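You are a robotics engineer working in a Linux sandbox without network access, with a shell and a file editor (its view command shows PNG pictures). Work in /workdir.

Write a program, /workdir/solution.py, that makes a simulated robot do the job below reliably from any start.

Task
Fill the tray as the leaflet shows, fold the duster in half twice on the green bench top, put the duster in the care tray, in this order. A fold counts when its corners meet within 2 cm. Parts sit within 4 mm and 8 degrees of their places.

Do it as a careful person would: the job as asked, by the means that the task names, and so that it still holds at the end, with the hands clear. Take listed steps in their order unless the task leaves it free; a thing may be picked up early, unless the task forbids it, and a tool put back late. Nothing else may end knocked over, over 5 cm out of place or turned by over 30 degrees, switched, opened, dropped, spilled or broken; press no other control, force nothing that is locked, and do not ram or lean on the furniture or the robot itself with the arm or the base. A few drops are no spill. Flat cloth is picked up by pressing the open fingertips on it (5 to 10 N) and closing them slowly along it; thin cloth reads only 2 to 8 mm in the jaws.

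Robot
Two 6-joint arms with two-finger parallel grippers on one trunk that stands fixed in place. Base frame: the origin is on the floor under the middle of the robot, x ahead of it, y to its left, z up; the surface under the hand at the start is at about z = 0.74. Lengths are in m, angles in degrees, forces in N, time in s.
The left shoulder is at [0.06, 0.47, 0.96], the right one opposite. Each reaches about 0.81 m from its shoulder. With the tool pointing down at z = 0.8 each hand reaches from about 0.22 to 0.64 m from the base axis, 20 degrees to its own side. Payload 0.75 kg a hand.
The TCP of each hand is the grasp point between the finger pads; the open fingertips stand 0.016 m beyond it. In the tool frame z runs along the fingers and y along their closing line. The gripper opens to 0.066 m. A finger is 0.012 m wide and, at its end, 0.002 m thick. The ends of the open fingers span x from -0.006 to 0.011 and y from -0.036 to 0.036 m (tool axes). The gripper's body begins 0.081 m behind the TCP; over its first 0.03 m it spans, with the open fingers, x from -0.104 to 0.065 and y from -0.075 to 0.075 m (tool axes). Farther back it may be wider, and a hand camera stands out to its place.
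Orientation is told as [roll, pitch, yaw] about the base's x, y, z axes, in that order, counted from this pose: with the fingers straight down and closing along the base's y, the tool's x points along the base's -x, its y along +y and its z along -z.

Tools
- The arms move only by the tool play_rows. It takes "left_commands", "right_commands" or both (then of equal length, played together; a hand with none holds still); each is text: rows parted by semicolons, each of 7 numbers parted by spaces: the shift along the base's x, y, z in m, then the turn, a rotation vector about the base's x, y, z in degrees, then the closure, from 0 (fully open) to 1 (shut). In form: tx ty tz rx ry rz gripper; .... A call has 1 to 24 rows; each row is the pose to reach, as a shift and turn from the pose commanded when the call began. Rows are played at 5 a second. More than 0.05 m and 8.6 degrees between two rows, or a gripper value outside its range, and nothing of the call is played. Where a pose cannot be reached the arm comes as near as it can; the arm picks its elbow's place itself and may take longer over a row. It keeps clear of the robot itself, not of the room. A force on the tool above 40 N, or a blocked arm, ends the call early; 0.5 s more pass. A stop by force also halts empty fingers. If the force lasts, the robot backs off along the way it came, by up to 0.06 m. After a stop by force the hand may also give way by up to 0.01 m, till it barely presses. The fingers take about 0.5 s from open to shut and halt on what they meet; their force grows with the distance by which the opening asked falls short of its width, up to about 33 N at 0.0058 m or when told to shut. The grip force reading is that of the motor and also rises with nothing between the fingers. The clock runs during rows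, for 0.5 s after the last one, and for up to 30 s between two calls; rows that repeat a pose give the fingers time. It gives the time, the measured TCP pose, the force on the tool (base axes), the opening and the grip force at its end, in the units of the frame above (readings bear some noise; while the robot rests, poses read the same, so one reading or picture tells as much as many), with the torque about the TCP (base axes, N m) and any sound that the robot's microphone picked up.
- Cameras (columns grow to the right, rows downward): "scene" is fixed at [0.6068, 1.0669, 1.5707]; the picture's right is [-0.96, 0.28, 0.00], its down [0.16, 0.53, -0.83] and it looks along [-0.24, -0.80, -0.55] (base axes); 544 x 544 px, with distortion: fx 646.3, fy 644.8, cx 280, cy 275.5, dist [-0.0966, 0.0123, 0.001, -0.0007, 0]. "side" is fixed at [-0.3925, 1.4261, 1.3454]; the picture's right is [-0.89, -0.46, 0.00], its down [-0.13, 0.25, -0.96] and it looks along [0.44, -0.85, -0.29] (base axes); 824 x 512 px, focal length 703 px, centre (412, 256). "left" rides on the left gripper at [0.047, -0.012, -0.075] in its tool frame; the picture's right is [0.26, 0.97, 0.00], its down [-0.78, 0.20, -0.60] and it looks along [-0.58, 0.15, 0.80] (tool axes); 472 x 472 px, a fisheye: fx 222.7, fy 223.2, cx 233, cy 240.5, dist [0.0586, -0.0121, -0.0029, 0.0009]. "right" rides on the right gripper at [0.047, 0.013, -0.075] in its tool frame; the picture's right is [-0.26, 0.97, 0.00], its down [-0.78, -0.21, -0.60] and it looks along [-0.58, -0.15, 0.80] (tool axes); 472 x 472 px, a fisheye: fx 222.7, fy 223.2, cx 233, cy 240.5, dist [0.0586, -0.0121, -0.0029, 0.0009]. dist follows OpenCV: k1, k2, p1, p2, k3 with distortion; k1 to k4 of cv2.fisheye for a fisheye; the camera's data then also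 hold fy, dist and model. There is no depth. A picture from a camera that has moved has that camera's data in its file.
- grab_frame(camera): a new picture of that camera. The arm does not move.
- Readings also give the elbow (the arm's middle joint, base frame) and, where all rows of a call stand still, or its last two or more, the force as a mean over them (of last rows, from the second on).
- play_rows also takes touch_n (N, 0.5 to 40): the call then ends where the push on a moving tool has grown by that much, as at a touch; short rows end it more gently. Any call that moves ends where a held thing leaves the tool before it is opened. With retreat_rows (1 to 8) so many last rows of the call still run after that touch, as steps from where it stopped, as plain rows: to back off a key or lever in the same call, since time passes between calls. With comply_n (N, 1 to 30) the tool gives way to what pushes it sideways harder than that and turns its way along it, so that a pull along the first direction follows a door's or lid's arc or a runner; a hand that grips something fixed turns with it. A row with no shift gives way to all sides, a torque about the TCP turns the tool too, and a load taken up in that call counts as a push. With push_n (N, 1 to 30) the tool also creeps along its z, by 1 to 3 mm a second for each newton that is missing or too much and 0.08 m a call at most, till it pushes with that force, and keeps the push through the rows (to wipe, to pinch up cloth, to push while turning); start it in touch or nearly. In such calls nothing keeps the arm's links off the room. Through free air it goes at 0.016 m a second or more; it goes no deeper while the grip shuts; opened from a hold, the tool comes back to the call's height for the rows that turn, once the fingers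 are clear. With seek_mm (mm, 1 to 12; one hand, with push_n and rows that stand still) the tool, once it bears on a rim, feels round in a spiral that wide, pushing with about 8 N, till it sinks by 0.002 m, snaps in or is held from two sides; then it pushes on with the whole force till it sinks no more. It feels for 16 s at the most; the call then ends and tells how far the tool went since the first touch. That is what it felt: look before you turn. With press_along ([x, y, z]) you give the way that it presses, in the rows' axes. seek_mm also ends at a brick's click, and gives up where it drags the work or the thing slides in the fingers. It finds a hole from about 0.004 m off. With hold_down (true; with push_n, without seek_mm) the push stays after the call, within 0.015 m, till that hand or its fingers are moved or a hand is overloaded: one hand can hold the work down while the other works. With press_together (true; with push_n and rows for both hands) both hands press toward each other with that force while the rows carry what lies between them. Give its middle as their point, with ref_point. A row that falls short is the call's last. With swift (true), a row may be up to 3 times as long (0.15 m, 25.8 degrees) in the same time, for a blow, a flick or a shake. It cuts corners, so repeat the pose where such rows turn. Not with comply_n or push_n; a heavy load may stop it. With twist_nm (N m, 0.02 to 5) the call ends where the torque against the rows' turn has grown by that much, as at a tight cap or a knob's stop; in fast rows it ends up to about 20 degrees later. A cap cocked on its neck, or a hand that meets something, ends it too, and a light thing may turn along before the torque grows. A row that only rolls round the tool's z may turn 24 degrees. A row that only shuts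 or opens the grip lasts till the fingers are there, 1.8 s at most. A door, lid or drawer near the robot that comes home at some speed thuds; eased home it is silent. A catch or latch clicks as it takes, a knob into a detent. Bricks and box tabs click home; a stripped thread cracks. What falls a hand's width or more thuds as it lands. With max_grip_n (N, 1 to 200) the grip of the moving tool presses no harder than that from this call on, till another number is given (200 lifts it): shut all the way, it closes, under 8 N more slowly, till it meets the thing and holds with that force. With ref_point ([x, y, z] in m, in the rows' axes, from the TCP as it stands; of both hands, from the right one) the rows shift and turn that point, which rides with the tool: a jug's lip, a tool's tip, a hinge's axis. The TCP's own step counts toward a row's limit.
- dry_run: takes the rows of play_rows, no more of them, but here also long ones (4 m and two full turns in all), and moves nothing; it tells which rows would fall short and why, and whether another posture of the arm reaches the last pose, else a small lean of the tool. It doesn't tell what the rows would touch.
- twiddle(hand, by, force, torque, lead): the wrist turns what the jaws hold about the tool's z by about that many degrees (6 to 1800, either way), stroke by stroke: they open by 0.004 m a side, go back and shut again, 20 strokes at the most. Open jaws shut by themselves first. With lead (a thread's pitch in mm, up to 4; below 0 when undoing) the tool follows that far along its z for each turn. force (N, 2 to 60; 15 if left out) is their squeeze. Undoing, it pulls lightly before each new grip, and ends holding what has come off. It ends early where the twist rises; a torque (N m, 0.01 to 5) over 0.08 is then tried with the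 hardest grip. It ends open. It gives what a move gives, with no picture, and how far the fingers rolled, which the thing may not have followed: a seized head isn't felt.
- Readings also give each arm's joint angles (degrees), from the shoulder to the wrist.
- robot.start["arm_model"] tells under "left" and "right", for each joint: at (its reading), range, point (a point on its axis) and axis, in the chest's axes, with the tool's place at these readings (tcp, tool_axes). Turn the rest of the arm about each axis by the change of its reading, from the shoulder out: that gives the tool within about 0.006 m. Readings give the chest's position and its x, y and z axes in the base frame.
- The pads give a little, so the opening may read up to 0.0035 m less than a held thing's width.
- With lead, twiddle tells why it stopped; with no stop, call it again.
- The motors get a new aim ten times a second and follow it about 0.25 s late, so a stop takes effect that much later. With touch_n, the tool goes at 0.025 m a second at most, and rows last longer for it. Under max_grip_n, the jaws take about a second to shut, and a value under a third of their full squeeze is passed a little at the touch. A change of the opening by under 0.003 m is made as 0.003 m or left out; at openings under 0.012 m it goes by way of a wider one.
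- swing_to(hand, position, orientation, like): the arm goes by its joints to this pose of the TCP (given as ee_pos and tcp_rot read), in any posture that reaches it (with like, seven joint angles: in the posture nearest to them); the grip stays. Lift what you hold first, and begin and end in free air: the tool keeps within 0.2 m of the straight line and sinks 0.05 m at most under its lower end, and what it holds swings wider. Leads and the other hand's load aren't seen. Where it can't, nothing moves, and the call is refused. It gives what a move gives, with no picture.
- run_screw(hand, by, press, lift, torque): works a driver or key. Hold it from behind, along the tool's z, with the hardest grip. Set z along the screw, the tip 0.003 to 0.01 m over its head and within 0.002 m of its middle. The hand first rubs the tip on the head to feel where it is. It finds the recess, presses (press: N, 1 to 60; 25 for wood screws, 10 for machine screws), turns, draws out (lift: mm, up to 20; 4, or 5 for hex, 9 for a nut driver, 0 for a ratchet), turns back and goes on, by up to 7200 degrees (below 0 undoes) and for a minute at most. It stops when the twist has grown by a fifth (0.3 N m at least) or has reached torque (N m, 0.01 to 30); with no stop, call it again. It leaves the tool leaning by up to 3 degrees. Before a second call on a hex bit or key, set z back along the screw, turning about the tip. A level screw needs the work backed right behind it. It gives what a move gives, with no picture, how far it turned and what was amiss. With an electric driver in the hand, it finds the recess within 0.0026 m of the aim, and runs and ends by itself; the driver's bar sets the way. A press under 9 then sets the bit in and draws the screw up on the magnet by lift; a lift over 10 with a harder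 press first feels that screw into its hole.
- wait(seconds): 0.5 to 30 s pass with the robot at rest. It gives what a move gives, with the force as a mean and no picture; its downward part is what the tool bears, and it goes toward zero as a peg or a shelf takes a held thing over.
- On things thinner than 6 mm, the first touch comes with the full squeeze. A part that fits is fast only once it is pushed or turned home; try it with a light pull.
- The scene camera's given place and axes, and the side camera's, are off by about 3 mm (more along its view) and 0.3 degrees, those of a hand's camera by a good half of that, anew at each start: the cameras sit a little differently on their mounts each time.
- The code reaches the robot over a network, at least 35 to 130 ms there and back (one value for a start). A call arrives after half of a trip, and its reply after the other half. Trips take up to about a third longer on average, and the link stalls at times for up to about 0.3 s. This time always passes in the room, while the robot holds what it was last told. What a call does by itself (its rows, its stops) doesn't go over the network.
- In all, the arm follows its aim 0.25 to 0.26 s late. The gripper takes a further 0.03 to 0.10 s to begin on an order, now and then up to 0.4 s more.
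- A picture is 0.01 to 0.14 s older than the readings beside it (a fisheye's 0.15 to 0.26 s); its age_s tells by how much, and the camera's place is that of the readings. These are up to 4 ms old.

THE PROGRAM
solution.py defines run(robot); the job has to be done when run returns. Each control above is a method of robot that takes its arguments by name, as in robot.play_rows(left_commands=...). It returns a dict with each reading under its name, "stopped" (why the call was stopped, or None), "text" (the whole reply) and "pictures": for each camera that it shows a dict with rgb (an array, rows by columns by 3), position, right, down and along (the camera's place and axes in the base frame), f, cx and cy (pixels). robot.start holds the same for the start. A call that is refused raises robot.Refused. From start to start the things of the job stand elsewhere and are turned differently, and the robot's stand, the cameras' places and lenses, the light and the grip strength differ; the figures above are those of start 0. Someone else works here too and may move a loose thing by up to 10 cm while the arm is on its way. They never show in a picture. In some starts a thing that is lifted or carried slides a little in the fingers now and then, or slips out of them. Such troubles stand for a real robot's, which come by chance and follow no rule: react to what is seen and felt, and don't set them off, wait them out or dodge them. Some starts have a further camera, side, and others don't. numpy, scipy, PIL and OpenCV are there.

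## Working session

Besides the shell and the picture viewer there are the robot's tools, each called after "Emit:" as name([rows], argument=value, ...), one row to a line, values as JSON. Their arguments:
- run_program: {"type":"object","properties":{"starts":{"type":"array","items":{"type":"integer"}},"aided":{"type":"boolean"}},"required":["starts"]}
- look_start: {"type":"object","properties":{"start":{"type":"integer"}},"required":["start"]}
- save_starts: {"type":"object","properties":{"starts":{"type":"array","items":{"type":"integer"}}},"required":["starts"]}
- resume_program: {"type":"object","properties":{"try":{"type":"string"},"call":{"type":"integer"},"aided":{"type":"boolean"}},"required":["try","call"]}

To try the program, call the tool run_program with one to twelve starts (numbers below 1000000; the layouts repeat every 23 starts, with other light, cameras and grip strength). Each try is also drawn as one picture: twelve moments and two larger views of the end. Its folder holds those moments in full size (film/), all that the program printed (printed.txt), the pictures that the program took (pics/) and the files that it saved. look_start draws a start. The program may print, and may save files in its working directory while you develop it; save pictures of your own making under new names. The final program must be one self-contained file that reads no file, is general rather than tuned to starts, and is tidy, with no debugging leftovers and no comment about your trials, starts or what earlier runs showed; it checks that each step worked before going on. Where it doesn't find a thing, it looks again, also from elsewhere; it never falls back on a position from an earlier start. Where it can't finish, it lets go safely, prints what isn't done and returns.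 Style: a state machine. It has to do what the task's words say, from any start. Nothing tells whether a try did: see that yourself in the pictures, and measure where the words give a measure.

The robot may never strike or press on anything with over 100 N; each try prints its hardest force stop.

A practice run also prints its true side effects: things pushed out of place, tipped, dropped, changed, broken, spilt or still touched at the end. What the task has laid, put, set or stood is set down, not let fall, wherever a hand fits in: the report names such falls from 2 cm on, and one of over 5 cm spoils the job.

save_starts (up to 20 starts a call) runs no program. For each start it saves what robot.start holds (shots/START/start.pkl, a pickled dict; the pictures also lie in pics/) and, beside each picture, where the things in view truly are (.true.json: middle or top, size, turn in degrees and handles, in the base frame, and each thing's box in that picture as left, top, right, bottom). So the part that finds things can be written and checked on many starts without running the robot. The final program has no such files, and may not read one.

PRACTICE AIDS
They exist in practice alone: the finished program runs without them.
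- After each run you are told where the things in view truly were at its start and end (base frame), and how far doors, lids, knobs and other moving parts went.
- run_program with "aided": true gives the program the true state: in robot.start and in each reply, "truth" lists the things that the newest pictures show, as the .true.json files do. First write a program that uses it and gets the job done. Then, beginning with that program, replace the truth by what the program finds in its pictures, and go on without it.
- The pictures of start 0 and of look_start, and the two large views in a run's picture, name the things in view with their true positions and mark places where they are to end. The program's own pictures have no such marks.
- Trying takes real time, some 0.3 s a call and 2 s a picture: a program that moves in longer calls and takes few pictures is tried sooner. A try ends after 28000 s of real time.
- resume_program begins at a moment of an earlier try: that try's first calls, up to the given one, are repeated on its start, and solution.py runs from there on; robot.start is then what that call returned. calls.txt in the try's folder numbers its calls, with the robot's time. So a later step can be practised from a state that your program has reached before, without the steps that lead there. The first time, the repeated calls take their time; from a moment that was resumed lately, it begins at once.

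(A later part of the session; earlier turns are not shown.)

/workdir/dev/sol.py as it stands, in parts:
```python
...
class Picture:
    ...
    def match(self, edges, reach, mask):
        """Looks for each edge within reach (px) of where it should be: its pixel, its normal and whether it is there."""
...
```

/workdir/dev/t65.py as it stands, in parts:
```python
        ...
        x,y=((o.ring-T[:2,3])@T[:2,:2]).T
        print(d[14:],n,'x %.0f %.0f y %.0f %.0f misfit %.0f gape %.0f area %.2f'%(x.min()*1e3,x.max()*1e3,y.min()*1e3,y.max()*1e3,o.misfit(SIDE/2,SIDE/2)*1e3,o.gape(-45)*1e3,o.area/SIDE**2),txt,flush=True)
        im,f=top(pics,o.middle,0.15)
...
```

```bash
cd /workdir; for s in 125 126 135; do echo == $s; grep -B5 -A16 "SETBACK" runs/096_start$s/log.txt | cut -c1-260; done; cat src/s4b_handling.py
```

```text
== 125
197 366      stop stopped in row 3 (right hand): the force on the tool changed by as much as was asked; the commanded pose now l
198 368      stop stopped in row 3 (left hand): the force on the tool changed by as much as was asked; the commanded pose now li
199 369      stop stopped in row 3 (left hand): the force on the tool changed by as much as was asked; the commanded pose now li
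200 369   TRUE hanging ('(413 73 799) (400 98 1029) (413 -22 1002) (456 -105 806)', 0.12, 1.058)
200 369    stretch span 167 of 268 pull -3.5 widths 2.0 2.5 GAPS 
202 376 SETBACK right hand out of reach, approached as far as the arm can: row 2 (row 2: the arm can't take that pose from this posture; short by 0.015 m and 0.0 degr
202 376 TROUBLE /dev/sol.py", line 1768, in carry
    self.body.go(paths, **{"step": 0.02, "rest": 1, **options})
    ~~~~~~~~~~~~^^^^^^^^^^^^^^^^^^^^^^^^^^^^^^^^^^^^^^^^^^^^^^^
  File "/workdir/dev/sol.py", line 856, in go
    raise Setback(stop)
sol.Setback: right hand out of reach, approached as far as the arm can: row 2 (row 2: the arm can't take that pose from this posture; short by 0.015 m and 0.0 degrees)

202 376 RECOVER
213 399 SPREAD
219 405   TRUE look ('(347 63 742) (344 206 741) (362 35 741) (398 -103 759)', 0.4, 0.78)
219 405    look area 0.41 stray 17 fit 131 sides [175. 135. 233. 222.] diag [188. 330.] front 234 quad [ 272.   17.  413. -127.  473.   19.  360.  221.] GAPS 20:32
219 405    choose_pair most 320 back
219 405 HANG
220 408    press [356. 187.]-21/0 [302.  35.]-22/0
223 415    come_down [ 0.1851 -0.2057 -0.0463 -0.3637  0.0819  0.0708]
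226 422    come_down [-0.7827 -0.8711 -1.4691 -0.3279  0.1152 -0.1268]
== 126
176 348   TRUE look ('(244 155 741) (534 157 742) (535 -138 741) (245 -129 741)', 0.95, 0.749)
176 348    look area 1.02 stray 6 fit 18 sides [288. 296. 288. 281.] diag [406. 409.] front 228 quad [ 244. -136.  535. -151.  537.  156.  247.  151.] GAPS 
176 348 SMOOTH
186 366    draw_apart 9
186 366 SPREAD
187 367 SETBACK left hand out of reach, approached as far as the arm can: row 1 (row 1: the arm can't take that pose from this posture; short by 0.027 m and 0.0 degre
187 367 TROUBLE ^^^^^^
  File "/workdir/dev/sol.py", line 856, in go
    raise Setback(stop)
sol.Setback: left hand out of reach, approached as far as the arm can: row 1 (row 1: the arm can't take that pose from this posture; short by 0.027 m and 0.0 degrees); right hand out of reach, approached as far as the arm can: row 1 (row 1: the arm can't take 

187 367 RECOVER
199 384 SPREAD
202 386   TRUE look ('(244 155 741) (534 157 742) (535 -138 741) (246 -131 741)', 0.96, 0.749)
202 386    look area 1.03 stray 5 fit 18 sides [286. 296. 289. 283.] diag [407. 409.] front 228 quad [ 244. -137.  535. -150.  537.  155.  246.  151.] GAPS 
202 386 FOLD
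205 389    press [391. 140.]-90/15 [ 387. -130.]88/15
208 396    come_down [ 0.2815 -1.2428  1.0937  0.07   -0.0152 -0.2675]
209 399    come_down [-0.7656 -0.0906  1.9485  0.0526 -0.2687  0.2563]
214 414    stroke 2.0 7.0
216 436    stroke 2.0 2.0
218 437   TRUE pinched ('(271 155 741) (498 157 742) (500 -139 741) (269 -133 741)', 0.76, 0.78)
== 135
143 277 HANG
144 281    press [506. 122.]-72/0 [ 361. -104.]-6/0
147 288    come_down [-0.0431  0.1124  0.3731  0.0303 -0.1028  0.0373]
148 291    come_down [-0.5368  0.0585  0.6772 -0.0097 -0.0423 -0.1306]
158 306    stroke 2.2 0.0
159 307 SETBACK the fingers missed the duster
159 307 TROUBLE ^^^^^^^^^^^^^^^^^^^^^^^^^^^^^^^^^^
  File "/workdir/dev/sol.py", line 1986, in take
    self.hands.pinch(hands, opening, push)
    ~~~~~~~~~~~~~~~~^^^^^^^^^^^^^^^^^^^^^^
  File "/workdir/dev/ev.py", line 12, in g
    r=f(self,*a,**k); t=say(self,r,*a,**k)
  File "/workdir/dev/sol.py", line 1758, in pinch
    raise Setback("the fingers missed the duster")
sol.Setback: the fingers missed the duster

159 307 RECOVER
164 314 SPREAD
167 317   TRUE look ('(507 158 741) (331 124 741) (371 -139 747) (296 102 741)', 0.41, 0.765)
167 317    look area 0.42 stray 22 fit 150 sides [245. 358.  32. 220.] diag [243. 356.] front 278 quad [ 293.   99.  355. -124.  566.  214.  415.  162.] GAPS 31:41
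167 317    choose_pair most 320 back
167 317 HANG


# ---------------------------------------------------------------- hands on cloth

FINGERTIPS = pose([0.0035, 0, TIP])   # the point between the fingers' ends, in the tool's frame
DOWN = [0, 0, -1]


def fingertips(arm):
    return (arm.pose @ FINGERTIPS)[:3, 3]


def over(spot, yaw, lean=0.0, toward=None):
    """The TCP pose that has the fingertips at this spot."""
    return tool(spot, yaw, lean, toward) @ inverse(FINGERTIPS)


def clash(one, other):
    """Whether the grippers' bodies would touch in these two poses."""
    low, high = np.array([-0.104, -0.075, -0.14]), np.array([0.065, 0.075, -0.081])
    box = np.stack(np.meshgrid(*np.linspace(low, high, 6).T), axis=-1).reshape(-1, 3)
    points = apply(inverse(one) @ other, box)
    return bool(((points > low - 0.01) & (points < high + 0.01)).all(axis=1).any())


class Handling:
    """The ways in which the fingers work on cloth that lies on the bench."""

    PUSH = 10
    PACE = 0.008                  # by how much the opening changes from row to row

    def __init__(self, body):
        self.body, self.misses = body, 0

    def press(self, hands, opening, push=PUSH):
        """Sets the fingertips on the cloth, both hands at once so that neither drags it from under the other."""
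        body = self.body
        body.go({arm: [raised(arm.pose, 0.08), (shifted(hand, UP * 0.06), opening), shifted(hand, UP * 0.03)]
                 for arm, hand in hands.items()}, rest=1)
        for arm, hand in hands.items():
            body.come_down(arm, shifted(hand, UP * 0.016), within=0.0012, tries=4)
        body.shift({arm: [UP * (hand[2, 3] - arm.pos[2]) * share for share in (0.3, 0.6, 0.8, 1)] for arm, hand in hands.items()})
        self.level(hands, push)

    def level(self, arms, push):
        """Rolls each pressing hand till the torque shows that its two fingers share the load."""
        def roll(arm):
            return np.degrees(np.arcsin(arm.pose[2, 1]))

        axes = {arm: unit(np.cross(arm.pose[:3, 1], UP)) for arm in arms}
        steps = {arm: np.clip(-roll(arm), -8, 8) for arm in arms}
        for _ in range(8):
            self.body.shift({arm: [np.r_[0, 0, 0, axes[arm] * steps[arm]]] * 3 for arm in arms}, push_n=push, press_along=DOWN)
            pressing = {arm: arm.force[2] > push - 3 for arm in arms}
            for arm in arms:
                uneven = -(arm.torque @ axes[arm]) / (max(arm.force[2], 3) * (arm.width / 2 + 0.003))
                side = np.sign(uneven) * (abs(uneven) > 0.4 and pressing[arm] and arm.width > 0.025)
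                steps[arm] = -side * np.clip(side * roll(arm), 0.3, 8)
            if all(pressing.values()) and not any(steps.values()):
                break

    def stroke(self, arms, opening, push, drift=None, pace=PACE):
        """Takes the fingers slowly to an opening while they press; each hand may drift by some step meanwhile."""
        for _ in range(3):
            count = min(22, int(max(abs(opening - arm.width) for arm in arms) / pace) + 1)
            rows = {arm: [(shifted(arm.reading, share * (drift[arm] if drift else 0)), arm.width + share * (opening - arm.width))
                          for share in np.r_[np.arange(1, count + 1) / count, 1]] for arm in arms}
            if not self.body.play(rows, push_n=push, press_along=DOWN):
                break
            drift = None

    def bear(self, arms, push, rows):
        self.body.shift({arm: [np.zeros(3)] * rows for arm in arms}, push_n=push, press_along=DOWN)

    def pinch(self, hands, opening, push=PUSH, pace=PACE, neat=False):
        """Gathers a ridge of cloth between the fingers and lifts it a little. A neat ridge is a single, thin one.

        The joints' friction can pass for a push, so each miss makes the next pinch firmer."""
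        push = min(push + 3 * self.misses, 20)
        self.press(hands, opening, push)
        self.stroke(hands, 0, push, pace=pace)
        for _ in range(3 * neat):
            if all(arm.width < 0.004 for arm in hands):
                break
            self.stroke(hands, opening, push)
            self.stroke(hands, 0, push, pace=0.003)
        self.lift(hands, 0.03)
        self.misses = 0 if all(self.holds(arm) for arm in hands) else self.misses + 1
        if self.misses:
            raise Setback("the fingers missed the duster")

    def lift(self, arms, height):
        self.body.shift({arm: [UP * h for h in np.linspace(0, height, int(height / 0.02) + 2)[1:]] for arm in arms})

    @staticmethod
    def holds(arm):
        return 0.0005 < arm.width < 0.025

    def carry(self, paths, **options):
        self.body.go(paths, **{"step": 0.02, "rest": 1, **options})
        if not all(self.holds(arm) for arm in paths):
            raise Setback("the duster slipped out of the fingers")

    def stretch(self, most, pull=7):
        """Draws the hands apart till the cloth between them is taut, or to the most it can be; gives the span then."""
        left, right = self.body.arms
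        for _ in range(5):
            across = fingertips(left) - fingertips(right)
            slack = most - dist(across, 0)
            if slack < 0.003 or (right.force - left.force) @ unit(across) > 2 * pull + 1:
                break
            steps = np.outer(np.linspace(0, slack / 2 + 0.001, int(slack / 0.016) + 3)[1:], unit(across))
            self.body.shift({left: steps, right: -steps}, touch_n=pull)
        return dist(fingertips(left), fingertips(right))

    def release(self, arms, opening=0.04, away=np.zeros(3)):
        """Opens the fingers and takes them up; on the way they may tip the ridge over that they held."""
        self.body.grip({arm: opening for arm in arms}, rest=2)
        self.body.shift({arm: [UP * h + away * min(h, 0.03) for h in (0.008, 0.016, 0.028, 0.05, 0.08)] for arm in arms})

    def draw_apart(self, hands, length):
        """Draws the cloth longer between the shut fingertips of both hands."""
        body, (one, other) = self.body, hands
        body.go({arm: [raised(arm.pose, 0.1), (shifted(hand, UP * 0.06), 0.004), shifted(hand, UP * 0.015)] for arm, hand in hands.items()}, rest=1)
        body.shift({arm: [(hand[:3, 3] - arm.pos) * share for share in (0.5, 1)] for arm, hand in hands.items()})
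        self.bear(hands, 8, 5)
        across = fingertips(one) - fingertips(other)
        for _ in range(4):
            slack = length + dist(across, 0) - dist(fingertips(one), fingertips(other))
            if slack < 0.002:
                break
            steps = np.outer([0.3, 0.6, 1, 1], unit(across) * slack / 2)
            body.shift({one: steps, other: -steps}, push_n=8, press_along=DOWN)
        self.lift(hands, 0.06)

    def slide(self, arm, middle, target, turned):
        """Shifts and turns lying cloth under the open fingertips."""
        self.press({arm: over(middle, arm.azimuth(middle) - turned / 2, 24)}, FULL_OPEN)
        goal = nudged(arm.pose, np.r_[(target - fingertips(arm))[:2], 0, 0, 0, turned])
        for _ in range(6):
            miss = offset(arm.pose, goal) * [1, 1, 0, 0, 0, 1]
            if dist(miss[:2], 0) < 0.012 and abs(miss[5]) < 5:
                break
            share = 1 / max(1, abs(miss[5]) / 45, dist(miss[:2], 0) / 0.12)
            self.body.move({arm: [nudged(arm.pose, miss * share * s) for s in (0.33, 0.67, 1)]}, step=0.012, swing=5, push_n=self.PUSH, press_along=DOWN)
            self.level([arm], self.PUSH)
        self.lift([arm], 0.06)
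```

```bash
cd /workdir; for r in 096 094 085 084; do echo == $r; for d in runs/${r}_*; do echo "$(stat -c '%w' $d/log.txt | cut -c12-19) $(stat -c '%y' $d/log.txt | cut -c12-19) $(tail -1 $d/calls.txt | cut -c1-20) $(basename $d)"; done | sort -k2; done; nproc
```

```text
== 096
20:33:46 20:53:06 434 709.4 s play_row 096_start132
20:33:15 20:53:50 432 711.3 s play_row 096_start128
20:33:48 20:58:50 396 695.2 s grab_fra 096_start133
20:33:53 21:00:21 359 708.3 s play_row 096_start126
20:33:44 21:00:32 389 727.0 s play_row 096_start135
20:33:21 21:00:33 367 706.9 s play_row 096_start131
20:33:22 21:00:55 337 695.6 s grab_fra 096_start124
20:33:49 21:01:32 417 736.2 s play_row 096_start127
20:33:22 21:02:51 398 718.1 s play_row 096_start130
20:33:20 21:03:30 396 713.8 s grab_fra 096_start134
20:33:16 21:03:37 380 739.2 s play_row 096_start129
20:33:54 21:05:12 434 791.2 s grab_fra 096_start125
== 094
16:58:25 17:55:47 1751 2506.7 s play_r 094_start100
16:58:28 17:57:49 817 1432.9 s play_ro 094_start111
16:57:06 18:07:02 882 2552.2 s play_ro 094_start109
16:58:00 18:32:20 1294 2515.5 s play_r 094_start103
16:58:28 18:46:30 1456 2551.4 s play_r 094_start101
16:58:29 18:50:15 1409 2545.2 s play_r 094_start108
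16:57:13 18:51:34 1421 2549.5 s play_r 094_start106
16:57:11 18:51:36 1456 2543.3 s play_r 094_start104
16:57:14 18:52:32 1461 2512.9 s play_r 094_start110
16:58:30 18:52:43 1427 2559.4 s play_r 094_start107
16:57:15 18:53:27 1443 2543.0 s play_r 094_start105
16:57:13 18:57:40 1401 2527.4 s play_r 094_start102
== 085
14:54:52 15:28:49 538 963.6 s play_row 085_start41
14:54:50 15:30:23 529 1010.7 s play_ro 085_start39
14:54:15 15:31:36 559 995.8 s play_row 085_start36
14:54:15 15:33:16 511 996.0 s play_row 085_start45
14:55:07 15:34:18 608 1137.0 s play_ro 085_start46
14:54:15 15:35:12 594 1105.1 s play_ro 085_start42
14:55:07 15:36:34 503 989.4 s grab_fra 085_start43
14:54:50 15:37:14 598 1087.2 s play_ro 085_start37
14:55:07 15:37:30 612 1160.2 s play_ro 085_start40
14:54:15 15:38:10 590 1095.6 s play_ro 085_start44
14:54:14 15:40:38 609 1138.2 s play_ro 085_start38
14:54:15 15:42:00 607 1192.5 s play_ro 085_start47
== 084
14:04:30 14:12:53 323 549.6 s play_row 084_start33
14:05:05 14:16:49 442 707.7 s play_row 084_start31
14:05:09 14:24:51 637 1032.9 s play_ro 084_start27
14:05:06 14:26:10 644 1051.3 s play_ro 084_start29
14:04:30 14:28:37 687 1042.9 s play_ro 084_start35
14:04:29 14:29:26 621 1012.6 s play_ro 084_start32
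14:04:30 14:29:32 642 1040.0 s play_ro 084_start34
14:05:13 14:29:44 594 1011.7 s play_ro 084_start28
14:04:28 14:30:37 630 1015.7 s play_ro 084_start25
14:04:29 14:31:07 582 1045.2 s play_ro 084_start24
14:05:07 14:31:15 625 1032.4 s play_ro 084_start26
14:05:08 14:32:12 641 1064.0 s play_ro 084_start30
2
```

```bash
cd /workdir; cat dev/t69.py | cut -c1-200 | head -40; cat src/s3b_outline.py
```

```text
"""t69.py run a b: the pictures between two calls, with what find_fallen gives"""
from data import *
import sys
from base import mont,wr
np.set_printoptions(precision=0,suppress=True,linewidth=200)
run,a,b,step=sys.argv[1],int(sys.argv[2]),int(sys.argv[3]),int(sys.argv[4])
ims=[];T=None
for p in pictures(run,theta=False,shift=True):
    if true_tray(p) is not None: T=true_tray(p)
    if not a<=p.i<=b: continue
    part=TRAY.POCKETS[step][0]
    t=[(t['name'][:6],np.array(t['centre'])*1e3,round(t['tilt'])) for t in p.truth if t['name'] in NAME]
    print(p.i,p.arm.side,p.pos*1e3,t)
    im=cv2.resize(np.uint8(p.rgb),(600,600),interpolation=cv2.INTER_CUBIC); cv2.putText(im,str(p.i),(3,20),0,0.7,(255,0,255),2); ims.append(im)
wr(mont(ims[:6],3))


# ---------------------------------------------------------------- the duster as it lies

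SIDE = 0.288                      # the duster's side


class Tip:
    """A point of the outline that may be one of the duster's corners."""

    def __init__(self, ring, index):
        around = np.roll(ring, -index, axis=0)
        self.index, self.pos = index, at(around[0])
        self.angles = [wrap(heading(around[-n] - around[0]) - heading(around[n] - around[0]) - 180) + 180 for n in (6, 12, 25)]
        self.inward = heading(unit(around[15] - around[0]) + unit(around[-15] - around[0]))
        self.bent = sum(from_line(side, side[0], side[-1]).max() for side in (around[3:30], around[-30:-3]))
        near, middle, _ = self.angles
        self.odds = np.exp(-(max(near - 105, 0) / 25) ** 2 - (max(middle - 97, 0) / 20) ** 2) / (1 + (self.bent / 0.012) ** 2)


class Outline:
    """The duster's outline, put together from pictures. Its ring runs anticlockwise."""

    STEP, FIRST = 0.002, np.array([0.14, -0.7])
    GRID = np.stack(np.meshgrid(np.arange(0.14, 0.82, STEP), np.arange(-0.7, 0.66, STEP), [BENCH_Z + 0.002]), axis=-1)[:, :, 0]

    def __init__(self, pictures, floor=0.0):
        sums, weights = np.zeros(self.GRID.shape), np.full(self.GRID.shape[:2], 1e-9)
        for picture in pictures:
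            pixels = picture.pixels(self.GRID + UP * floor)
            weight = sample(picture.open, pixels) * (0.3 / np.linalg.norm(self.GRID - picture.pos, axis=2)) ** 6
            likes = np.dstack([picture.like(COLOUR[name]) for name in ("cloth", "bench", "wood")])
            sums, weights = sums + weight[..., None] * sample(likes, pixels), weights + weight
        cloth, bench, wood = np.moveaxis(sums, 2, 0) / weights
        votes = cloth - np.maximum(np.maximum(bench, wood), 0.25)
        self.known = weights > 0.01
        mask = np.uint8((votes > 0) & self.known)
        contours, _ = cv2.findContours(cv2.morphologyEx(mask, cv2.MORPH_CLOSE, np.ones((3, 3))), cv2.RETR_EXTERNAL, cv2.CHAIN_APPROX_NONE)
        contour = max(contours, key=cv2.contourArea, default=np.zeros((1, 1, 2), np.int32))
        self.area = cv2.contourArea(contour) * self.STEP ** 2
        self.found = self.area > 0.006
        if self.found:
            self.mask = cv2.drawContours(0 * mask, [contour], 0, 1, -1)
            self.middle = at(self.GRID[self.mask > 0].mean(axis=0))
            self.unseen = self.GRID[(cv2.dilate(self.mask, np.ones((5, 5))) > 0) & ~self.known]
            self.ring = self.trace(contour[:, 0] if cv2.contourArea(contour, True) > 0 else contour[::-1, 0], votes)
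            self.corners, self.stray = self.quad()
            self.points = np.array([at(self.ring[(self.ring @ (c - self.middle)[:2]).argmax()]) for c in self.corners])
            self.sides = np.linalg.norm(self.points - np.roll(self.points, -1, axis=0), axis=1)
            self.diagonals = np.linalg.norm(self.points[:2] - self.points[2:], axis=1)

    def trace(self, cells, votes):
        """Evenly spaced points along the line where the votes change sign."""
        votes = cv2.GaussianBlur(votes.astype(np.float32), (0, 0), 0.7)
        field, points = np.dstack([votes, *np.gradient(votes)[::-1]]), cells.astype(float)
        for _ in range(2):
            vote, slope = np.split(sample(field, points), [1], axis=1)
            points -= np.clip(vote * slope / ((slope ** 2).sum(axis=1, keepdims=True) + 0.01), -0.6, 0.6)
        points = sum(np.roll(points, n, axis=0) for n in (-1, 0, 0, 1)) / 4 * self.STEP + self.FIRST
        run = np.cumsum(np.linalg.norm(points - np.roll(points, 1, axis=0), axis=1))
        return np.stack([np.interp(np.arange(0, run[-1], self.STEP), run, c, period=run[-1]) for c in points.T], axis=1)

    def tips(self):
        ahead, behind = (np.roll(self.ring, n, axis=0) - self.ring for n in (-8, 8))
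        sharp = (unit(ahead) * unit(behind)).sum(axis=1) - 2 * (ahead[:, 0] * behind[:, 1] < ahead[:, 1] * behind[:, 0])
        peak = sharp >= np.max([np.roll(sharp, n) for n in range(-10, 11)], axis=0)
        return [Tip(self.ring, i) for i in np.flatnonzero(peak & (sharp > -0.87))]

    def bow(self, one, other):
        """How far the outline strays from a straight line between two tips."""
        ring, steps = np.roll(self.ring, -one.index, axis=0), (other.index - one.index) % len(self.ring)
        return min(from_line(part, ring[0], ring[steps]).max() for part in (ring[:steps + 1], ring[steps:]))

    def quad(self):
        """Four corners that span the outline, anticlockwise, and how far the outline strays from their sides."""
        corners = cv2.boxPoints(cv2.minAreaRect(self.ring.astype(np.float32))).astype(float)
        corners = corners[np.argsort([heading(c - self.middle[:2]) for c in corners])]
        for _ in range(3):
            away = np.array([from_line(self.ring, a, b) for a, b in zip(corners, np.roll(corners, -1, axis=0))])
            lines = []
            for i in range(4):
                own = self.ring[away.argmin(axis=0) == i]
                if len(own) < 10:
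                    return np.array([at(c) for c in corners]), 1.0
                dx, dy, x, y = cv2.fitLine(own.astype(np.float32), cv2.DIST_L1, 0, 1e-4, 1e-3)[:, 0]
                lines.append(np.cross([x, y, 1], [x + dx, y + dy, 1]))
            meets = np.cross(np.roll(lines, 1, axis=0), lines)
            corners = meets[:, :2] / (meets[:, 2:] + 1e-12)
        return np.array([at(c) for c in corners]), float(away.min(axis=0).max())

    def side(self, facing):
        """The ends of the side that faces nearest to a heading."""
        ends = zip(self.corners, np.roll(self.corners, -1, axis=0))
        return min(ends, key=lambda side: abs(wrap(heading(side[1] - side[0]) - 90 - facing)))

    def misfit(self, length, breadth):
        """How far the four sides and the diagonals are from those of a rectangle."""
        sides = np.linalg.norm(self.corners - np.roll(self.corners, 1, axis=0), axis=1)
        skew = abs(dist(*self.corners[::2]) - dist(*self.corners[1::2])) / 2
        return max(skew, min(np.abs(np.roll(sides, n) - [length, breadth] * 2).max() for n in (0, 1)))

    def notches(self):
        """The ends of the stretches where the outline falls back behind its convex hull."""
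        hull = np.sort(cv2.convexHull(self.ring.astype(np.float32), returnPoints=False)[:, 0])
        parts = [np.roll(self.ring, -a, axis=0)[:(b - a) % len(self.ring) + 1] for a, b in zip(hull, np.roll(hull, -1))]
        return [(at(part[0]), at(part[-1])) for part in parts if from_line(part, part[0], part[-1]).max() > 0.0012]

    def gape(self, facing):
        """How far apart the corners of the twice folded duster are, whose last crease faces a heading.

        A corner out of place leaves a notch beside the others, blunts their tip, or makes the stack too long or too broad."""
        start, corner = self.side(facing + 90)
        frame = pose(corner, turn(UP * heading(start - corner)))
        x, y = (local := (self.ring - frame[:2, 3]) @ frame[:2, :2]).T
        near, far = local[(x < 0.05) & (y > -0.06)], x[(x > 0.1) & (np.abs(y + 0.035) < 0.015)]
        if not len(near) or not len(far):
            return np.inf
        inner, outer = (near[(near @ along(way)[:2]).argmax()] for way in (110, 160))
        notches = [dist(a, b) + 0.007 for a, b in self.notches() if max(dist(a, corner), dist(b, corner)) < 0.045]
        return max([1.25 * dist(inner, outer), np.median(far) - outer[0] - SIDE / 2 + 0.003, -y[x < outer[0] + 0.06].min() - SIDE / 2 + 0.003] + notches)

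    def measure(self, start, end):
        """A side that should run from start to end: the frame at its true middle, with x along it and y inward."""
        half, frame = dist(start, end) / 2, pose((start + end) / 2, turn(UP * heading(end - start)))
        x, y = ((self.ring - frame[:2, 3]) @ frame[:2, :2]).T
        ends = [x[(np.abs(x - sign * half) < 0.022) & (np.abs(y - 0.027) < 0.015)] for sign in (-1, 1)]
        flanks = [y[(np.abs(x - place) < 0.018) & (np.abs(y) < 0.022)] for place in (0.028 - half, 0, half - 0.028)]
        if min(map(len, ends + flanks)) < 8:
            return None
        first, middle, last = map(np.median, flanks)
        return frame @ pose([sum(map(np.median, ends)) / 2, middle, 0], turn(UP * heading([2 * half - 0.056, last - first])))
```

```bash
cd /workdir; grep -hE "review|gape" runs/094_*/log.txt | cut -c1-200 | head -40; cat dev/e45.py | cut -c1-200; cat dev/f4.py | cut -c1-200
```

```text
704 1208    gape 26.5
437 724    gape 33.3
749 1299    gape 47.8
1024 1834    gape 40.3
1204 2154    gape 37.1
660 1341    gape 28.3
928 1831    gape 12.5
957 1890    gape 15.1
1193 2321    gape 51.0
1180 2052    gape 10.6
1209 2104    gape 14.7
632 1068    gape 28.5
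873 1490    gape 12.0
901 1535    gape 12.8
1163 2032    gape 35.0
496 847    gape 11.6
525 909    gape 17.3
696 1227    gape 51.0
943 1662    gape 27.4
1116 1960    gape 17.5
1146 2009    gape 13.3
1333 2370    gape 48.5
498 829    gape 47.4
1369 2449    gape 35.9
693 1175    gape 30.3
888 1573    gape 7.8
918 1628    gape 23.5
1259 2268    gape 30.5
475 762    gape 36.5
770 1304    gape 31.4
1431 2459    gape 26.1
782 1367    gape 13.0
811 1425    gape 13.6
"""the whole job with a log; on even starts the duster is unpacked and done again"""
from cy import *
N=int(os.path.basename(os.getcwd()).split('start')[1])
def run(robot):
    job=prepare(robot); spies(job)
    spy(Site,'find_fallen',lambda s,r,p,part:r is not None and '%s heading %.0f tilt %.0f'%(apply(r,UP*part.height/2)*1e3,heading(r[:3,2]),tilt(r)))
    spy(Filling,'free_spot',lambda s,r:'%s tilt %.0f'%(r[:3,3]*1e3,tilt(r)))
    spy(Folding,'find_front',lambda s,r:save(job))
    Job.PATIENCE=float(open('/workdir/dev/patience').read())
    inspect=job.handlers[State.INSPECT]
    def again():
        state=inspect()
        if state is State.DONE:
            log('FINISHED',gaps(corners()))
            if N%2==0 and job.body.clock<Job.PATIENCE-600: return State.UNPACK
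        return state
    job.handlers[State.INSPECT]=again
    job.run(); log('END',job.site.filled,time.process_time())
import sys,glob,re
r1=[];r2=[]
for run in sys.argv[1:]:
  for d in sorted(glob.glob('/workdir/runs/%s_*'%run)):
    try: L=open(d+'/log.txt').read().split('\n')
    except: continue
    look=None; fit1=None; n=0; state=None; first=False
    for i,l in enumerate(L):
        m=re.match(r'\d+ \d+ ([A-Z]+)$',l)
        if m:
            if state=='FOLD' and m[1]=='REVIEW': first=True
            state=m[1]
        if ' look area' in l:
            look=l; area=float(l.split('area ')[1].split()[0]); fit=int(l.split('fit ')[1].split()[0]); g=[int(x) for x in re.findall(r':(\d+)',l.split('GAPS')[-1])]
            if state=='REVIEW' and area>0.42 and area<0.62 and len(g)==2:
                fit1=(fit,max(g))
                if first: r1.append((fit,max(g),int(l.split('stray ')[1].split()[0])))
            if state=='REVIEW' and first and area<0.4 and ' gape ' in L[i+1]: r2.append((float(L[i+1].split()[-1]),max(g) if len(g)==6 else 99,fit,fit1,d[-12:].replace('start',''),L[i].split()[0]))
            first=False
print('fold1 (misfit,true,stray)',sorted(r1))
for r in sorted(r2):
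    if r[0]<28 or r[1]<=20: print(r)
print(len(r2))
```

```bash
cd /workdir; python3 dev/f4.py 080 084 085 094 096 | cut -c1-200; grep -hE -B1 " gape [0-9.]+$" runs/094_*/log.txt | grep -E -A1 "GAPS" | grep -vE "^--" | sed -E 's/look area.*GAPS/GAPS/' | paste - - | awk '{print}' | grep -E "gape (.|1.|2[0-4])\." | cut -c1-150; grep -h "confirm" runs/094_*/log.txt runs/085_*/log.txt| cut -c1-150
```

```text
fold1 (misfit,true,stray) [(8, 8, 7), (9, 4, 4), (9, 5, 3), (9, 5, 8), (9, 22, 4), (10, 4, 6), (10, 6, 8), (10, 8, 5), (10, 9, 8), (10, 11, 7), (10, 12, 4), (10, 15, 4), (10, 18, 4), (10, 20, 5), (11,
(7.8, 12, 24, (10, 15), '094_108', '888')
(10.6, 11, 8, (9, 15), '094_104', '1180')
(11.6, 6, 9, (14, 5), '094_106', '496')
(12.0, 24, 16, (11, 19), '094_105', '873')
(12.5, 15, 10, (14, 12), '094_103', '928')
(13.0, 16, 10, (14, 14), '094_111', '782')
(17.5, 20, 29, (10, 4), '094_106', '1116')
(19.6, 17, 20, (13, 2), '096_134', '347')
(21.4, 34, 11, (9, 7), '096_130', '278')
(26.1, 23, 12, (16, 6), '094_110', '1431')
(26.5, 24, 24, (15, 9), '094_101', '704')
(26.8, 41, 31, (16, 8), '/084_30', '582')
(27.4, 34, 31, (9, 10), '094_106', '943')
(28.5, 20, 20, (13, 7), '094_105', '632')
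45
928 1831    GAPS 10:15 20:9 21:9 30:9 31:9 32:10	928 1831    gape 12.5
1180 2052    GAPS 10:6 20:9 21:10 30:11 31:10 32:7	1180 2052    gape 10.6
873 1490    GAPS 10:5 20:15 21:13 30:19 31:22 32:24	873 1490    gape 12.0
496 847    GAPS 10:4 20:2 21:4 30:6 31:4 32:4	496 847    gape 11.6
1116 1960    GAPS 10:13 20:7 21:20 30:4 31:16 32:5	1116 1960    gape 17.5
888 1573    GAPS 10:7 20:9 21:12 30:8 31:10 32:12	888 1573    gape 7.8
782 1367    GAPS 10:15 20:16 21:3 30:15 31:16 32:16	782 1367    gape 13.0
958 1890    confirm UNPACK GAPS 10:22 20:14 21:15 30:14 31:10 32:6
1210 2104    confirm UNPACK GAPS 10:9 20:12 21:12 30:17 31:16 32:9
1228 2133    confirm UNPACK GAPS 10:25 20:29 21:11 30:34 31:13 32:9
902 1535    confirm UNPACK GAPS 10:3 20:12 21:12 30:14 31:17 32:21
526 909    confirm UNPACK GAPS 10:2 20:3 21:3 30:7 31:6 32:4
1147 2009    confirm UNPACK GAPS 10:2 20:18 21:18 30:3 31:5 32:20
919 1628    confirm UNPACK GAPS 10:10 20:7 21:16 30:14 31:19 32:14
938 1655    confirm UNPACK GAPS 10:9 20:6 21:15 30:13 31:19 32:14
812 1425    confirm INSPECT GAPS 10:6 20:8 21:6 30:18 31:23 32:21
589 1068    confirm UNPACK GAPS 10:41 20:2 21:41 30:9 31:37 32:9
595 1110    confirm UNPACK GAPS 10:28 20:29 21:32 30:18 31:45 32:36
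597 1124    confirm UNPACK GAPS 10:12 20:23 21:28 30:16 31:11 32:37
579 1076    confirm UNPACK GAPS 10:96 20:75 21:28 30:26 31:77 32:53
578 1070    confirm UNPACK GAPS 10:38 20:10 21:27 30:6 31:41 32:14
594 1108    confirm UNPACK GAPS 10:16 20:39 21:53 30:34 31:48 32:11
593 1159    confirm UNPACK GAPS 10:21 20:18 21:5 30:40 31:53 32:51
```

```bash
cd /workdir; cat > dev/t81.py <<'E'
import sys,glob,re,collections
T=collections.Counter();C=collections.Counter()
for run in sys.argv[1:]:
  for d in sorted(glob.glob('/workdir/runs/%s_*'%run)):
    seq=[(int(m[2]),m[3]) for l in open(d+'/log.txt') for m in [re.match(r'(\d+) (\d+) ([A-Z]+)$',l.strip())] if m]
    s=''
    for (t,a),(u,b) in zip(seq,seq[1:]):
        T[a]+=u-t;C[a]+=1
        s+={'HANG':'h','DRAG':'d','SMOOTH':'s','FOLD':'F','PEEL':'P(%d) '%u,'SLIDE':'/','STOW':'S','UNPACK':'U(%d) '%u,'RECOVER':'!'}.get(a,'')
    print(d[-12:],s)
for k,v in T.most_common(): print(k,C[k],v,'%.0f'%(v/C[k]))
E
python3 dev/t81.py 094 096
```

```text
094_start100 
094_start101 hh!hhhsssFP(787) dddhhsssF/FP(1247) dhhhhhhdhhddddhhhhshhdhhhh
094_start102 hhhhssF/FP(762) hdhhhhhssF/FP(1317) !dhhhhssshF/FP(1874) hhssF/FP(2202) hhhshF
094_start103 dhhhF/FP(1373) dddhhhhsF/FSU(1922) hhhhhF/FP(2358) h!hh
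094_start104 d!h!dhhsFP(718) h!hh!hhhsddhhhhh!hd!dhdhhhhssF/FSU(2123) !U(2164) hhhhshh
094_start105 dhhhsFP(753) !hhhssF/FP(1107) hhhshssF/FSU(1568) hhdhhhsF/FP(2076) hh!dhhhhsh
094_start106 dhhhsF/FSU(942) hhssF/FP(1273) hh!h!hhssF/FP(1704) hhssF/FSU(2040) hhhsF/FP(2420) h
094_start107 dhhhhhsF/FP(860) hhhhhh!dhhhddhh!dh!d!dhhhhhhdhhhhssF/FP(2488) 
094_start108 dhhhhhhdhhsF/FP(1209) hhhsF/FSU(1645) !U(1687) hhhhhhsssF/FP(2296) !dddd
094_start109 
094_start110 dhhhhsF/FP(805) hdhhhhsF/FP(1334) hhhhhhddh!hhhhhdhhhhshsF/FP(2498) 
094_start111 d!dhh!hhhFP(874) dddhhhshsF/FS
096_start124 hhhshsF/F/S
096_start125 hhdhh!hhhssF/F/S
096_start126 dhhhs!F/F/SU(667) 
096_start127 dhhhhhhdhhh
096_start128 dhh
096_start129 dhhhF/F/SU(629) h
096_start130 dhhhsssF/F/SU(609) d
096_start131 dhhhhhhdhd
096_start132 dhhh
096_start133 dhhhhhhsF/F/S
096_start134 dhhhhhhssF/F/S
096_start135 dhhh!hhhsdhh
HANG 266 13044 49
FOLD 71 3776 53
SEARCH 239 3158 13
DRAG 67 2462 37
PICK 138 2210 16
SPREAD 451 1806 4
SURVEY 24 1709 71
INSERT 80 1594 20
RETRIEVE 228 1576 7
SLIDE 40 1071 27
PEEL 23 836 36
SMOOTH 65 767 12
RELAY 66 739 11
STOW 14 689 49
CHOOSE 392 429 1
REVIEW 111 322 3
UNPACK 11 319 29
RECOVER 26 199 8
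CHECK 68 140 2
REGROUP 22 65 3
CONFIRM 12 51 4
INSPECT 13 44 3
```

```bash
cd /workdir/dev; sed -i 's/o.gape(-45)/o.gape(-90)/' t65.py; time python3 t65.py 096 2>&1 | tail -12; grep -n "def wr" -A4 base.py
```

```text
096_start124 337 x -135 44 y -91 80 misfit 24 gape 45 area 0.27 INSPECT GAPS 10:39 20:22 21:22 30:30 31:13 32:11
096_start125 434 x -148 71 y -112 97 misfit 87 gape 22 area 0.31 UNPACK GAPS 10:10 20:27 21:34 30:53 31:60 32:26
096_start126 326 x -116 47 y -87 77 misfit 14 gape 13 area 0.27 INSPECT GAPS 10:5 20:9 21:12 30:13 31:14 32:21
096_start129 304 x -139 54 y -113 78 misfit 13 gape 10 area 0.27 INSPECT GAPS 10:12 20:12 21:4 30:7 31:16 32:16
096_start130 326 x -118 56 y -111 56 misfit 13 gape 23 area 0.25 INSPECT GAPS 10:35 20:13 21:24 30:2 31:35 32:12
096_start133 396 x -128 67 y -94 117 misfit 73 gape 48 area 0.30 UNPACK GAPS 10:63 20:29 21:42 30:7 31:57 32:24
096_start134 396 x -122 50 y -109 59 misfit 11 gape 13 area 0.26 INSPECT GAPS 10:6 20:10 21:9 30:4 31:10 32:11
110:def wr(im,n='a'): cv2.imwrite(f'/workdir/dev/{n}.png',np.ascontiguousarray(im[...,::-1]) if im.ndim==3 else im)
111-SH={'left':np.array([0.06,0.47,0.96]),'right':np.array([0.06,-0.47,0.96])}
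112-def reach_tool(h,p,yaw,lim=0.585):
113-    p=np.array(p,float); az=np.degrees(np.arctan2(*(p-SH[h])[1::-1]))
114-    for lean in range(0,80):
real	0m3.295s
user	0m2.780s
sys	0m0.495s
```

View /workdir/dev/a.png

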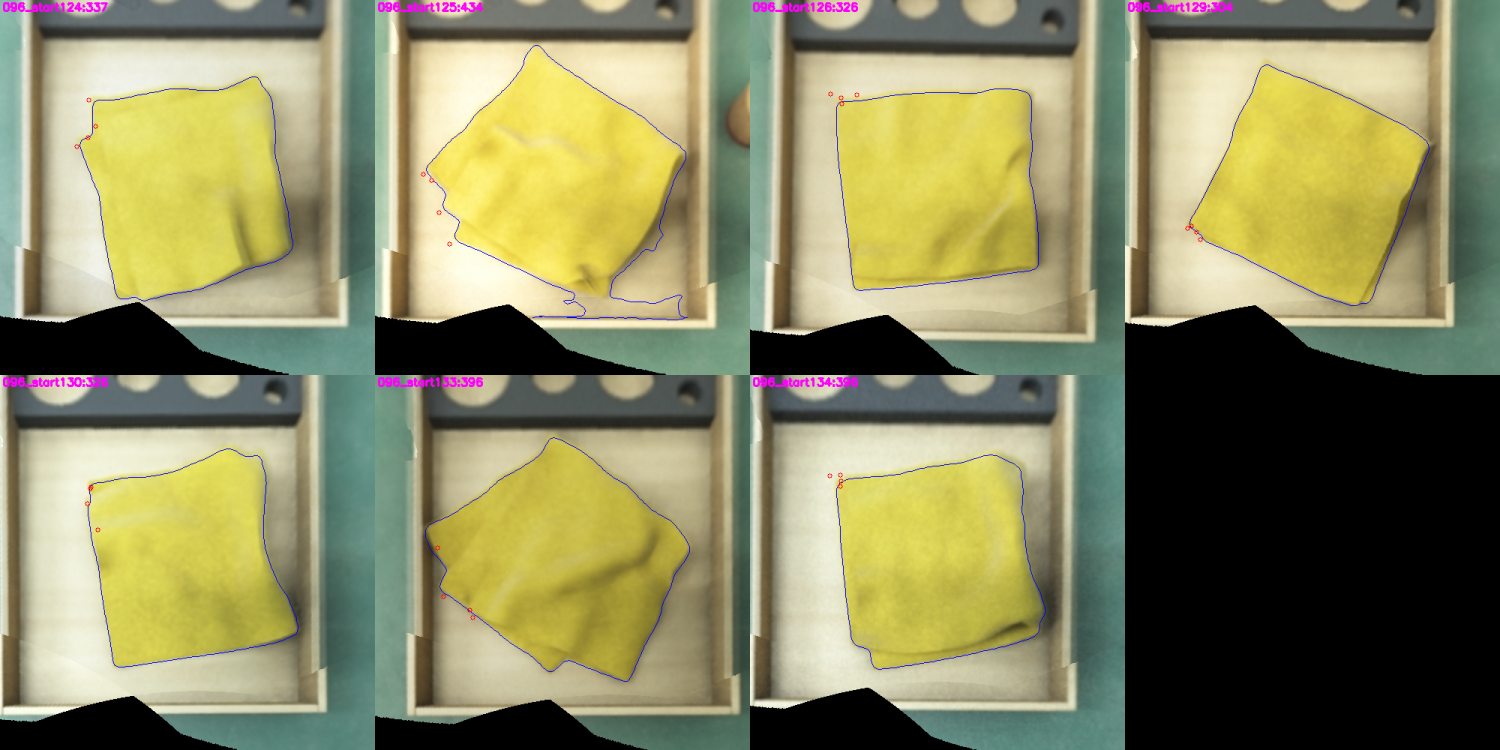

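```bash
cd /workdir; grep -nE "HALF|INSERT_FROM|WALL|FLOOR" src/s1b_shapes.py | head -12; for d in 094_start107 094_start101 096_start127 096_start131; do echo == $d; grep -E " look area|choose_pair|choose_tip|stretch span|SETBACK|DRAG$" runs/$d/log.txt | sed -E 's/ front .*//; s/ sides .*//; s/ widths.*//; s/^[0-9]+ //' | tr -s ' ' | tr '\n' '|' | sed 's/ look area/\nA/g; s/choose_pair//g; s/stretch span//g' | cut -c1-110 | tail -32; done
```

```text
143:    HALF = np.array([0.152, 0.116])
144:    HEIGHT, WALL, FLOOR = 0.0287, 0.0056, 0.004
145:    INSERT_FROM, INSERT_TOP, DEPTH = 0.072, 0.016, 0.012
152:        return pose([*place, self.FLOOR], turn(UP * yaw))
156:        inner = self.HALF - self.WALL
160:            middle = out * self.HALF[axis] + UP * (self.HEIGHT if eye @ out < self.HALF[axis] else 0)
164:                first = self.INSERT_FROM + 0.004 if axis else -inner[1]
166:        front = np.array([self.INSERT_FROM, 0, self.FLOOR if eye[0] < self.INSERT_FROM else self.INSERT_TOP])
170:            for level, other, sign in ((self.INSERT_TOP, self.FLOOR, 1), (self.FLOOR, self.INSERT_TOP, -1)):
== 094_start107
A 0.76 stray 11 fit 66|1068  most 268 back|1102  237 of 268 pull 39.6|1120
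A 0.82 stray 12 fit 40|1120  most 268 forth|1150  271 of 268 pull -0.7|1158 SETBACK the duster slipped out of 
A 0.57 stray 32 fit 160|1170 DRAG|1216
A 0.32 stray 21 fit 170|1216  most 320 forth|1261  268 of 320 pull 1.9|1277
A 0.55 stray 34 fit 185|1277  most 213 back|1307  211 of 213 pull 17.0|1326
A 0.79 stray 18 fit 51|1326  most 268 back|1362  266 of 268 pull 7.0|1381
A 0.55 stray 21 fit 168|1381 DRAG|1416
A 0.26 stray 25 fit 203|1416 DRAG|1454
A 0.26 stray 19 fit 171|1454  most 320 forth|1489  284 of 320 pull 1.4|1504
A 0.40 stray 1000 fit 214|1504  most 320 back|1545  184 of 320 pull -1.4|1552 SETBACK left hand out of reach, 
A 0.48 stray 35 fit 223|1562 DRAG|1610
A 0.35 stray 22 fit 203|1610  most 320 forth|1641 SETBACK the fingers missed the duster|1651
A 0.35 stray 24 fit 218|1651 DRAG|1675 SETBACK the fingers missed the duster|1684
A 0.37 stray 31 fit 222|1684 DRAG|1718
A 0.38 stray 37 fit 196|1718  most 320 forth|1756  238 of 320 pull 3.5|1772
A 0.44 stray 21 fit 148|1772  most 320 forth|1808  212 of 320 pull -1.8|1823
A 0.32 stray 28 fit 180|1823  most 320 forth|1860  306 of 320 pull 16.3|1876
A 0.34 stray 1000 fit 838|1876  most 320 back|1922  220 of 320 pull 1.0|1941
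A 0.68 stray 16 fit 131|1941  most 268 forth|1976  267 of 268 pull 6.7|1991
A 0.94 stray 11 fit 34|1991  most 268 back|2032  269 of 268 pull 7.7|2048
A 0.91 stray 12 fit 51|2048 DRAG|2083
A 0.33 stray 18 fit 162|2083  most 320 forth|2126  189 of 320 pull -0.1|2141
A 0.78 stray 18 fit 126|2141  most 268 back|2175  230 of 268 pull -3.1|2192
A 0.78 stray 14 fit 54|2192  most 268 forth|2221  266 of 268 pull 9.5|2239
A 0.89 stray 8 fit 41|2239  most 268 back|2274  265 of 268 pull 10.9|2290
A 0.94 stray 7 fit 23|2305
A 1.03 stray 8 fit 9|2319
A 1.02 stray 7 fit 8|2367  264 of 264 pull 4.7|2379
A 0.47 stray 6 fit 12|2408
A 0.47 stray 7 fit 12|2436  91 of 93 pull 8.2|2449
A 0.25 stray 13 fit 16|2492
A 0.39 stray 21 fit 164|2492  most 320 back|2533  232 of 320 pull -2.0|
== 094_start101
A 1.04 stray 5 fit 12|1067
A 1.04 stray 5 fit 12|1116  267 of 264 pull 3.1|1129
A 0.52 stray 5 fit 14|1160
A 0.52 stray 6 fit 15|1195  101 of 102 pull 7.2|1208
A 0.28 stray 14 fit 24|1252
A 0.45 stray 29 fit 128|1252 DRAG|1294
A 0.52 stray 38 fit 81|1294  most 320 forth|1334  195 of 320 pull -1.8|1349
A 0.69 stray 29 fit 101|1349  most 268 back|1386  218 of 268 pull -2.6|1402
A 0.80 stray 20 fit 50|1402  most 268 forth|1438  267 of 268 pull 6.7|1455
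A 0.43 stray 28 fit 222|1455  most 320 back|1503  212 of 320 pull -5.3|1520
A 0.87 stray 20 fit 30|1520  most 268 forth|1550  254 of 268 pull 36.3|1564
A 0.81 stray 17 fit 46|1564  most 268 back|1597  252 of 268 pull 35.1|1615
A 0.84 stray 16 fit 30|1615 DRAG|1652
A 0.41 stray 19 fit 175|1652  most 320 forth|1694  278 of 320 pull 0.4|1710
A 0.50 stray 16 fit 236|1710  most 320 back|1749  186 of 320 pull -4.0|1765
A 0.52 stray 19 fit 131|1765 DRAG|1807
A 0.31 stray 16 fit 143|1807 DRAG|1853
A 0.38 stray 34 fit 155|1853 DRAG|1888
A 0.29 stray 20 fit 192|1888 DRAG|1926
A 0.36 stray 23 fit 233|1926  most 320 forth|1954  322 of 320 pull 7.6|1971
A 0.58 stray 15 fit 216|1971  most 320 back|2012  212 of 320 pull -3.6|2028
A 0.95 stray 26 fit 12|2028  most 268 forth|2076  263 of 268 pull 18.5|2093
A 0.94 stray 6 fit 32|2093  most 268 back|2125  268 of 268 pull 9.6|2143
A 1.03 stray 17 fit 16|2157
A 1.02 stray 18 fit 12|2157  most 268 forth|2183  267 of 268 pull 10.9|2201
A 0.96 stray 12 fit 47|2201  most 268 back|2226  268 of 268 pull 7.2|2245
A 1.03 stray 21 fit 15|2245 DRAG|2281
A 0.27 stray 24 fit 135|2281  most 320 forth|2320  190 of 320 pull 0.1|2335
A 0.40 stray 25 fit 179|2335  most 320 forth|2379  257 of 320 pull 2.1|2394
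A 0.73 stray 24 fit 163|2394  most 268 back|2430  241 of 268 pull -0.7|2445
A 0.92 stray 25 fit 34|2445  most 268 forth|2471  267 of 268 pull 9.8|2486
A 0.94 stray 24 fit 33|2486  most 268 forth|2528  217 of 268 pull 0.3|
== 096_start127
126
A 0.21 stray 21 fit 205|126 DRAG|180
A 0.27 stray 19 fit 162|180  most 213 back|223  199 of 213 pull -0.1|240
A 0.76 stray 11 fit 76|240  most 268 forth|278  202 of 268 pull 1.5|293
A 0.92 stray 34 fit 28|293  most 268 back|325  266 of 268 pull 16.4|342
A 0.90 stray 37 fit 40|342  most 268 forth|372  265 of 268 pull 8.9|391
A 0.77 stray 6 fit 116|391  most 268 back|422  270 of 268 pull 7.9|441
A 0.97 stray 34 fit 15|441  most 268 forth|472  268 of 268 pull 7.6|490
A 0.84 stray 7 fit 102|490 DRAG|528
A 0.40 stray 10 fit 213|528  most 320 back|565  208 of 320 pull -0.4|581
A 0.54 stray 21 fit 112|581  most 320 forth|612  186 of 320 pull -0.3|628
A 0.80 stray 20 fit 31|628  most 268 back|669  252 of 268 pull -0.7|684
A 0.90 stray 26 fit 28|684  most 268 forth|723  265 of 268 pull 10.9|
== 096_start131
134
A 0.23 stray 1000 fit 260|134 DRAG|180
A 0.37 stray 35 fit 219|180  most 320 forth|221  306 of 320 pull 3.5|236
A 0.46 stray 13 fit 171|236  most 320 back|274  204 of 320 pull -3.9|290
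A 0.65 stray 22 fit 84|290  most 268 back|327  245 of 268 pull -3.0|342
A 0.74 stray 18 fit 58|342  most 268 forth|376  267 of 268 pull 8.4|394
A 0.51 stray 1000 fit 286|394  most 320 back|438  161 of 320 pull -2.8|455
A 0.72 stray 37 fit 65|455  most 268 forth|500  248 of 268 pull 39.9|518
A 0.93 stray 18 fit 44|518 DRAG|556
A 0.42 stray 20 fit 176|556  most 320 forth|598  272 of 320 pull -0.2|614
A 0.51 stray 26 fit 133|614 DRAG|658
A 0.42 stray 26 fit 146|658  most 320 forth|695  287 of 320 pull 0.6|
```

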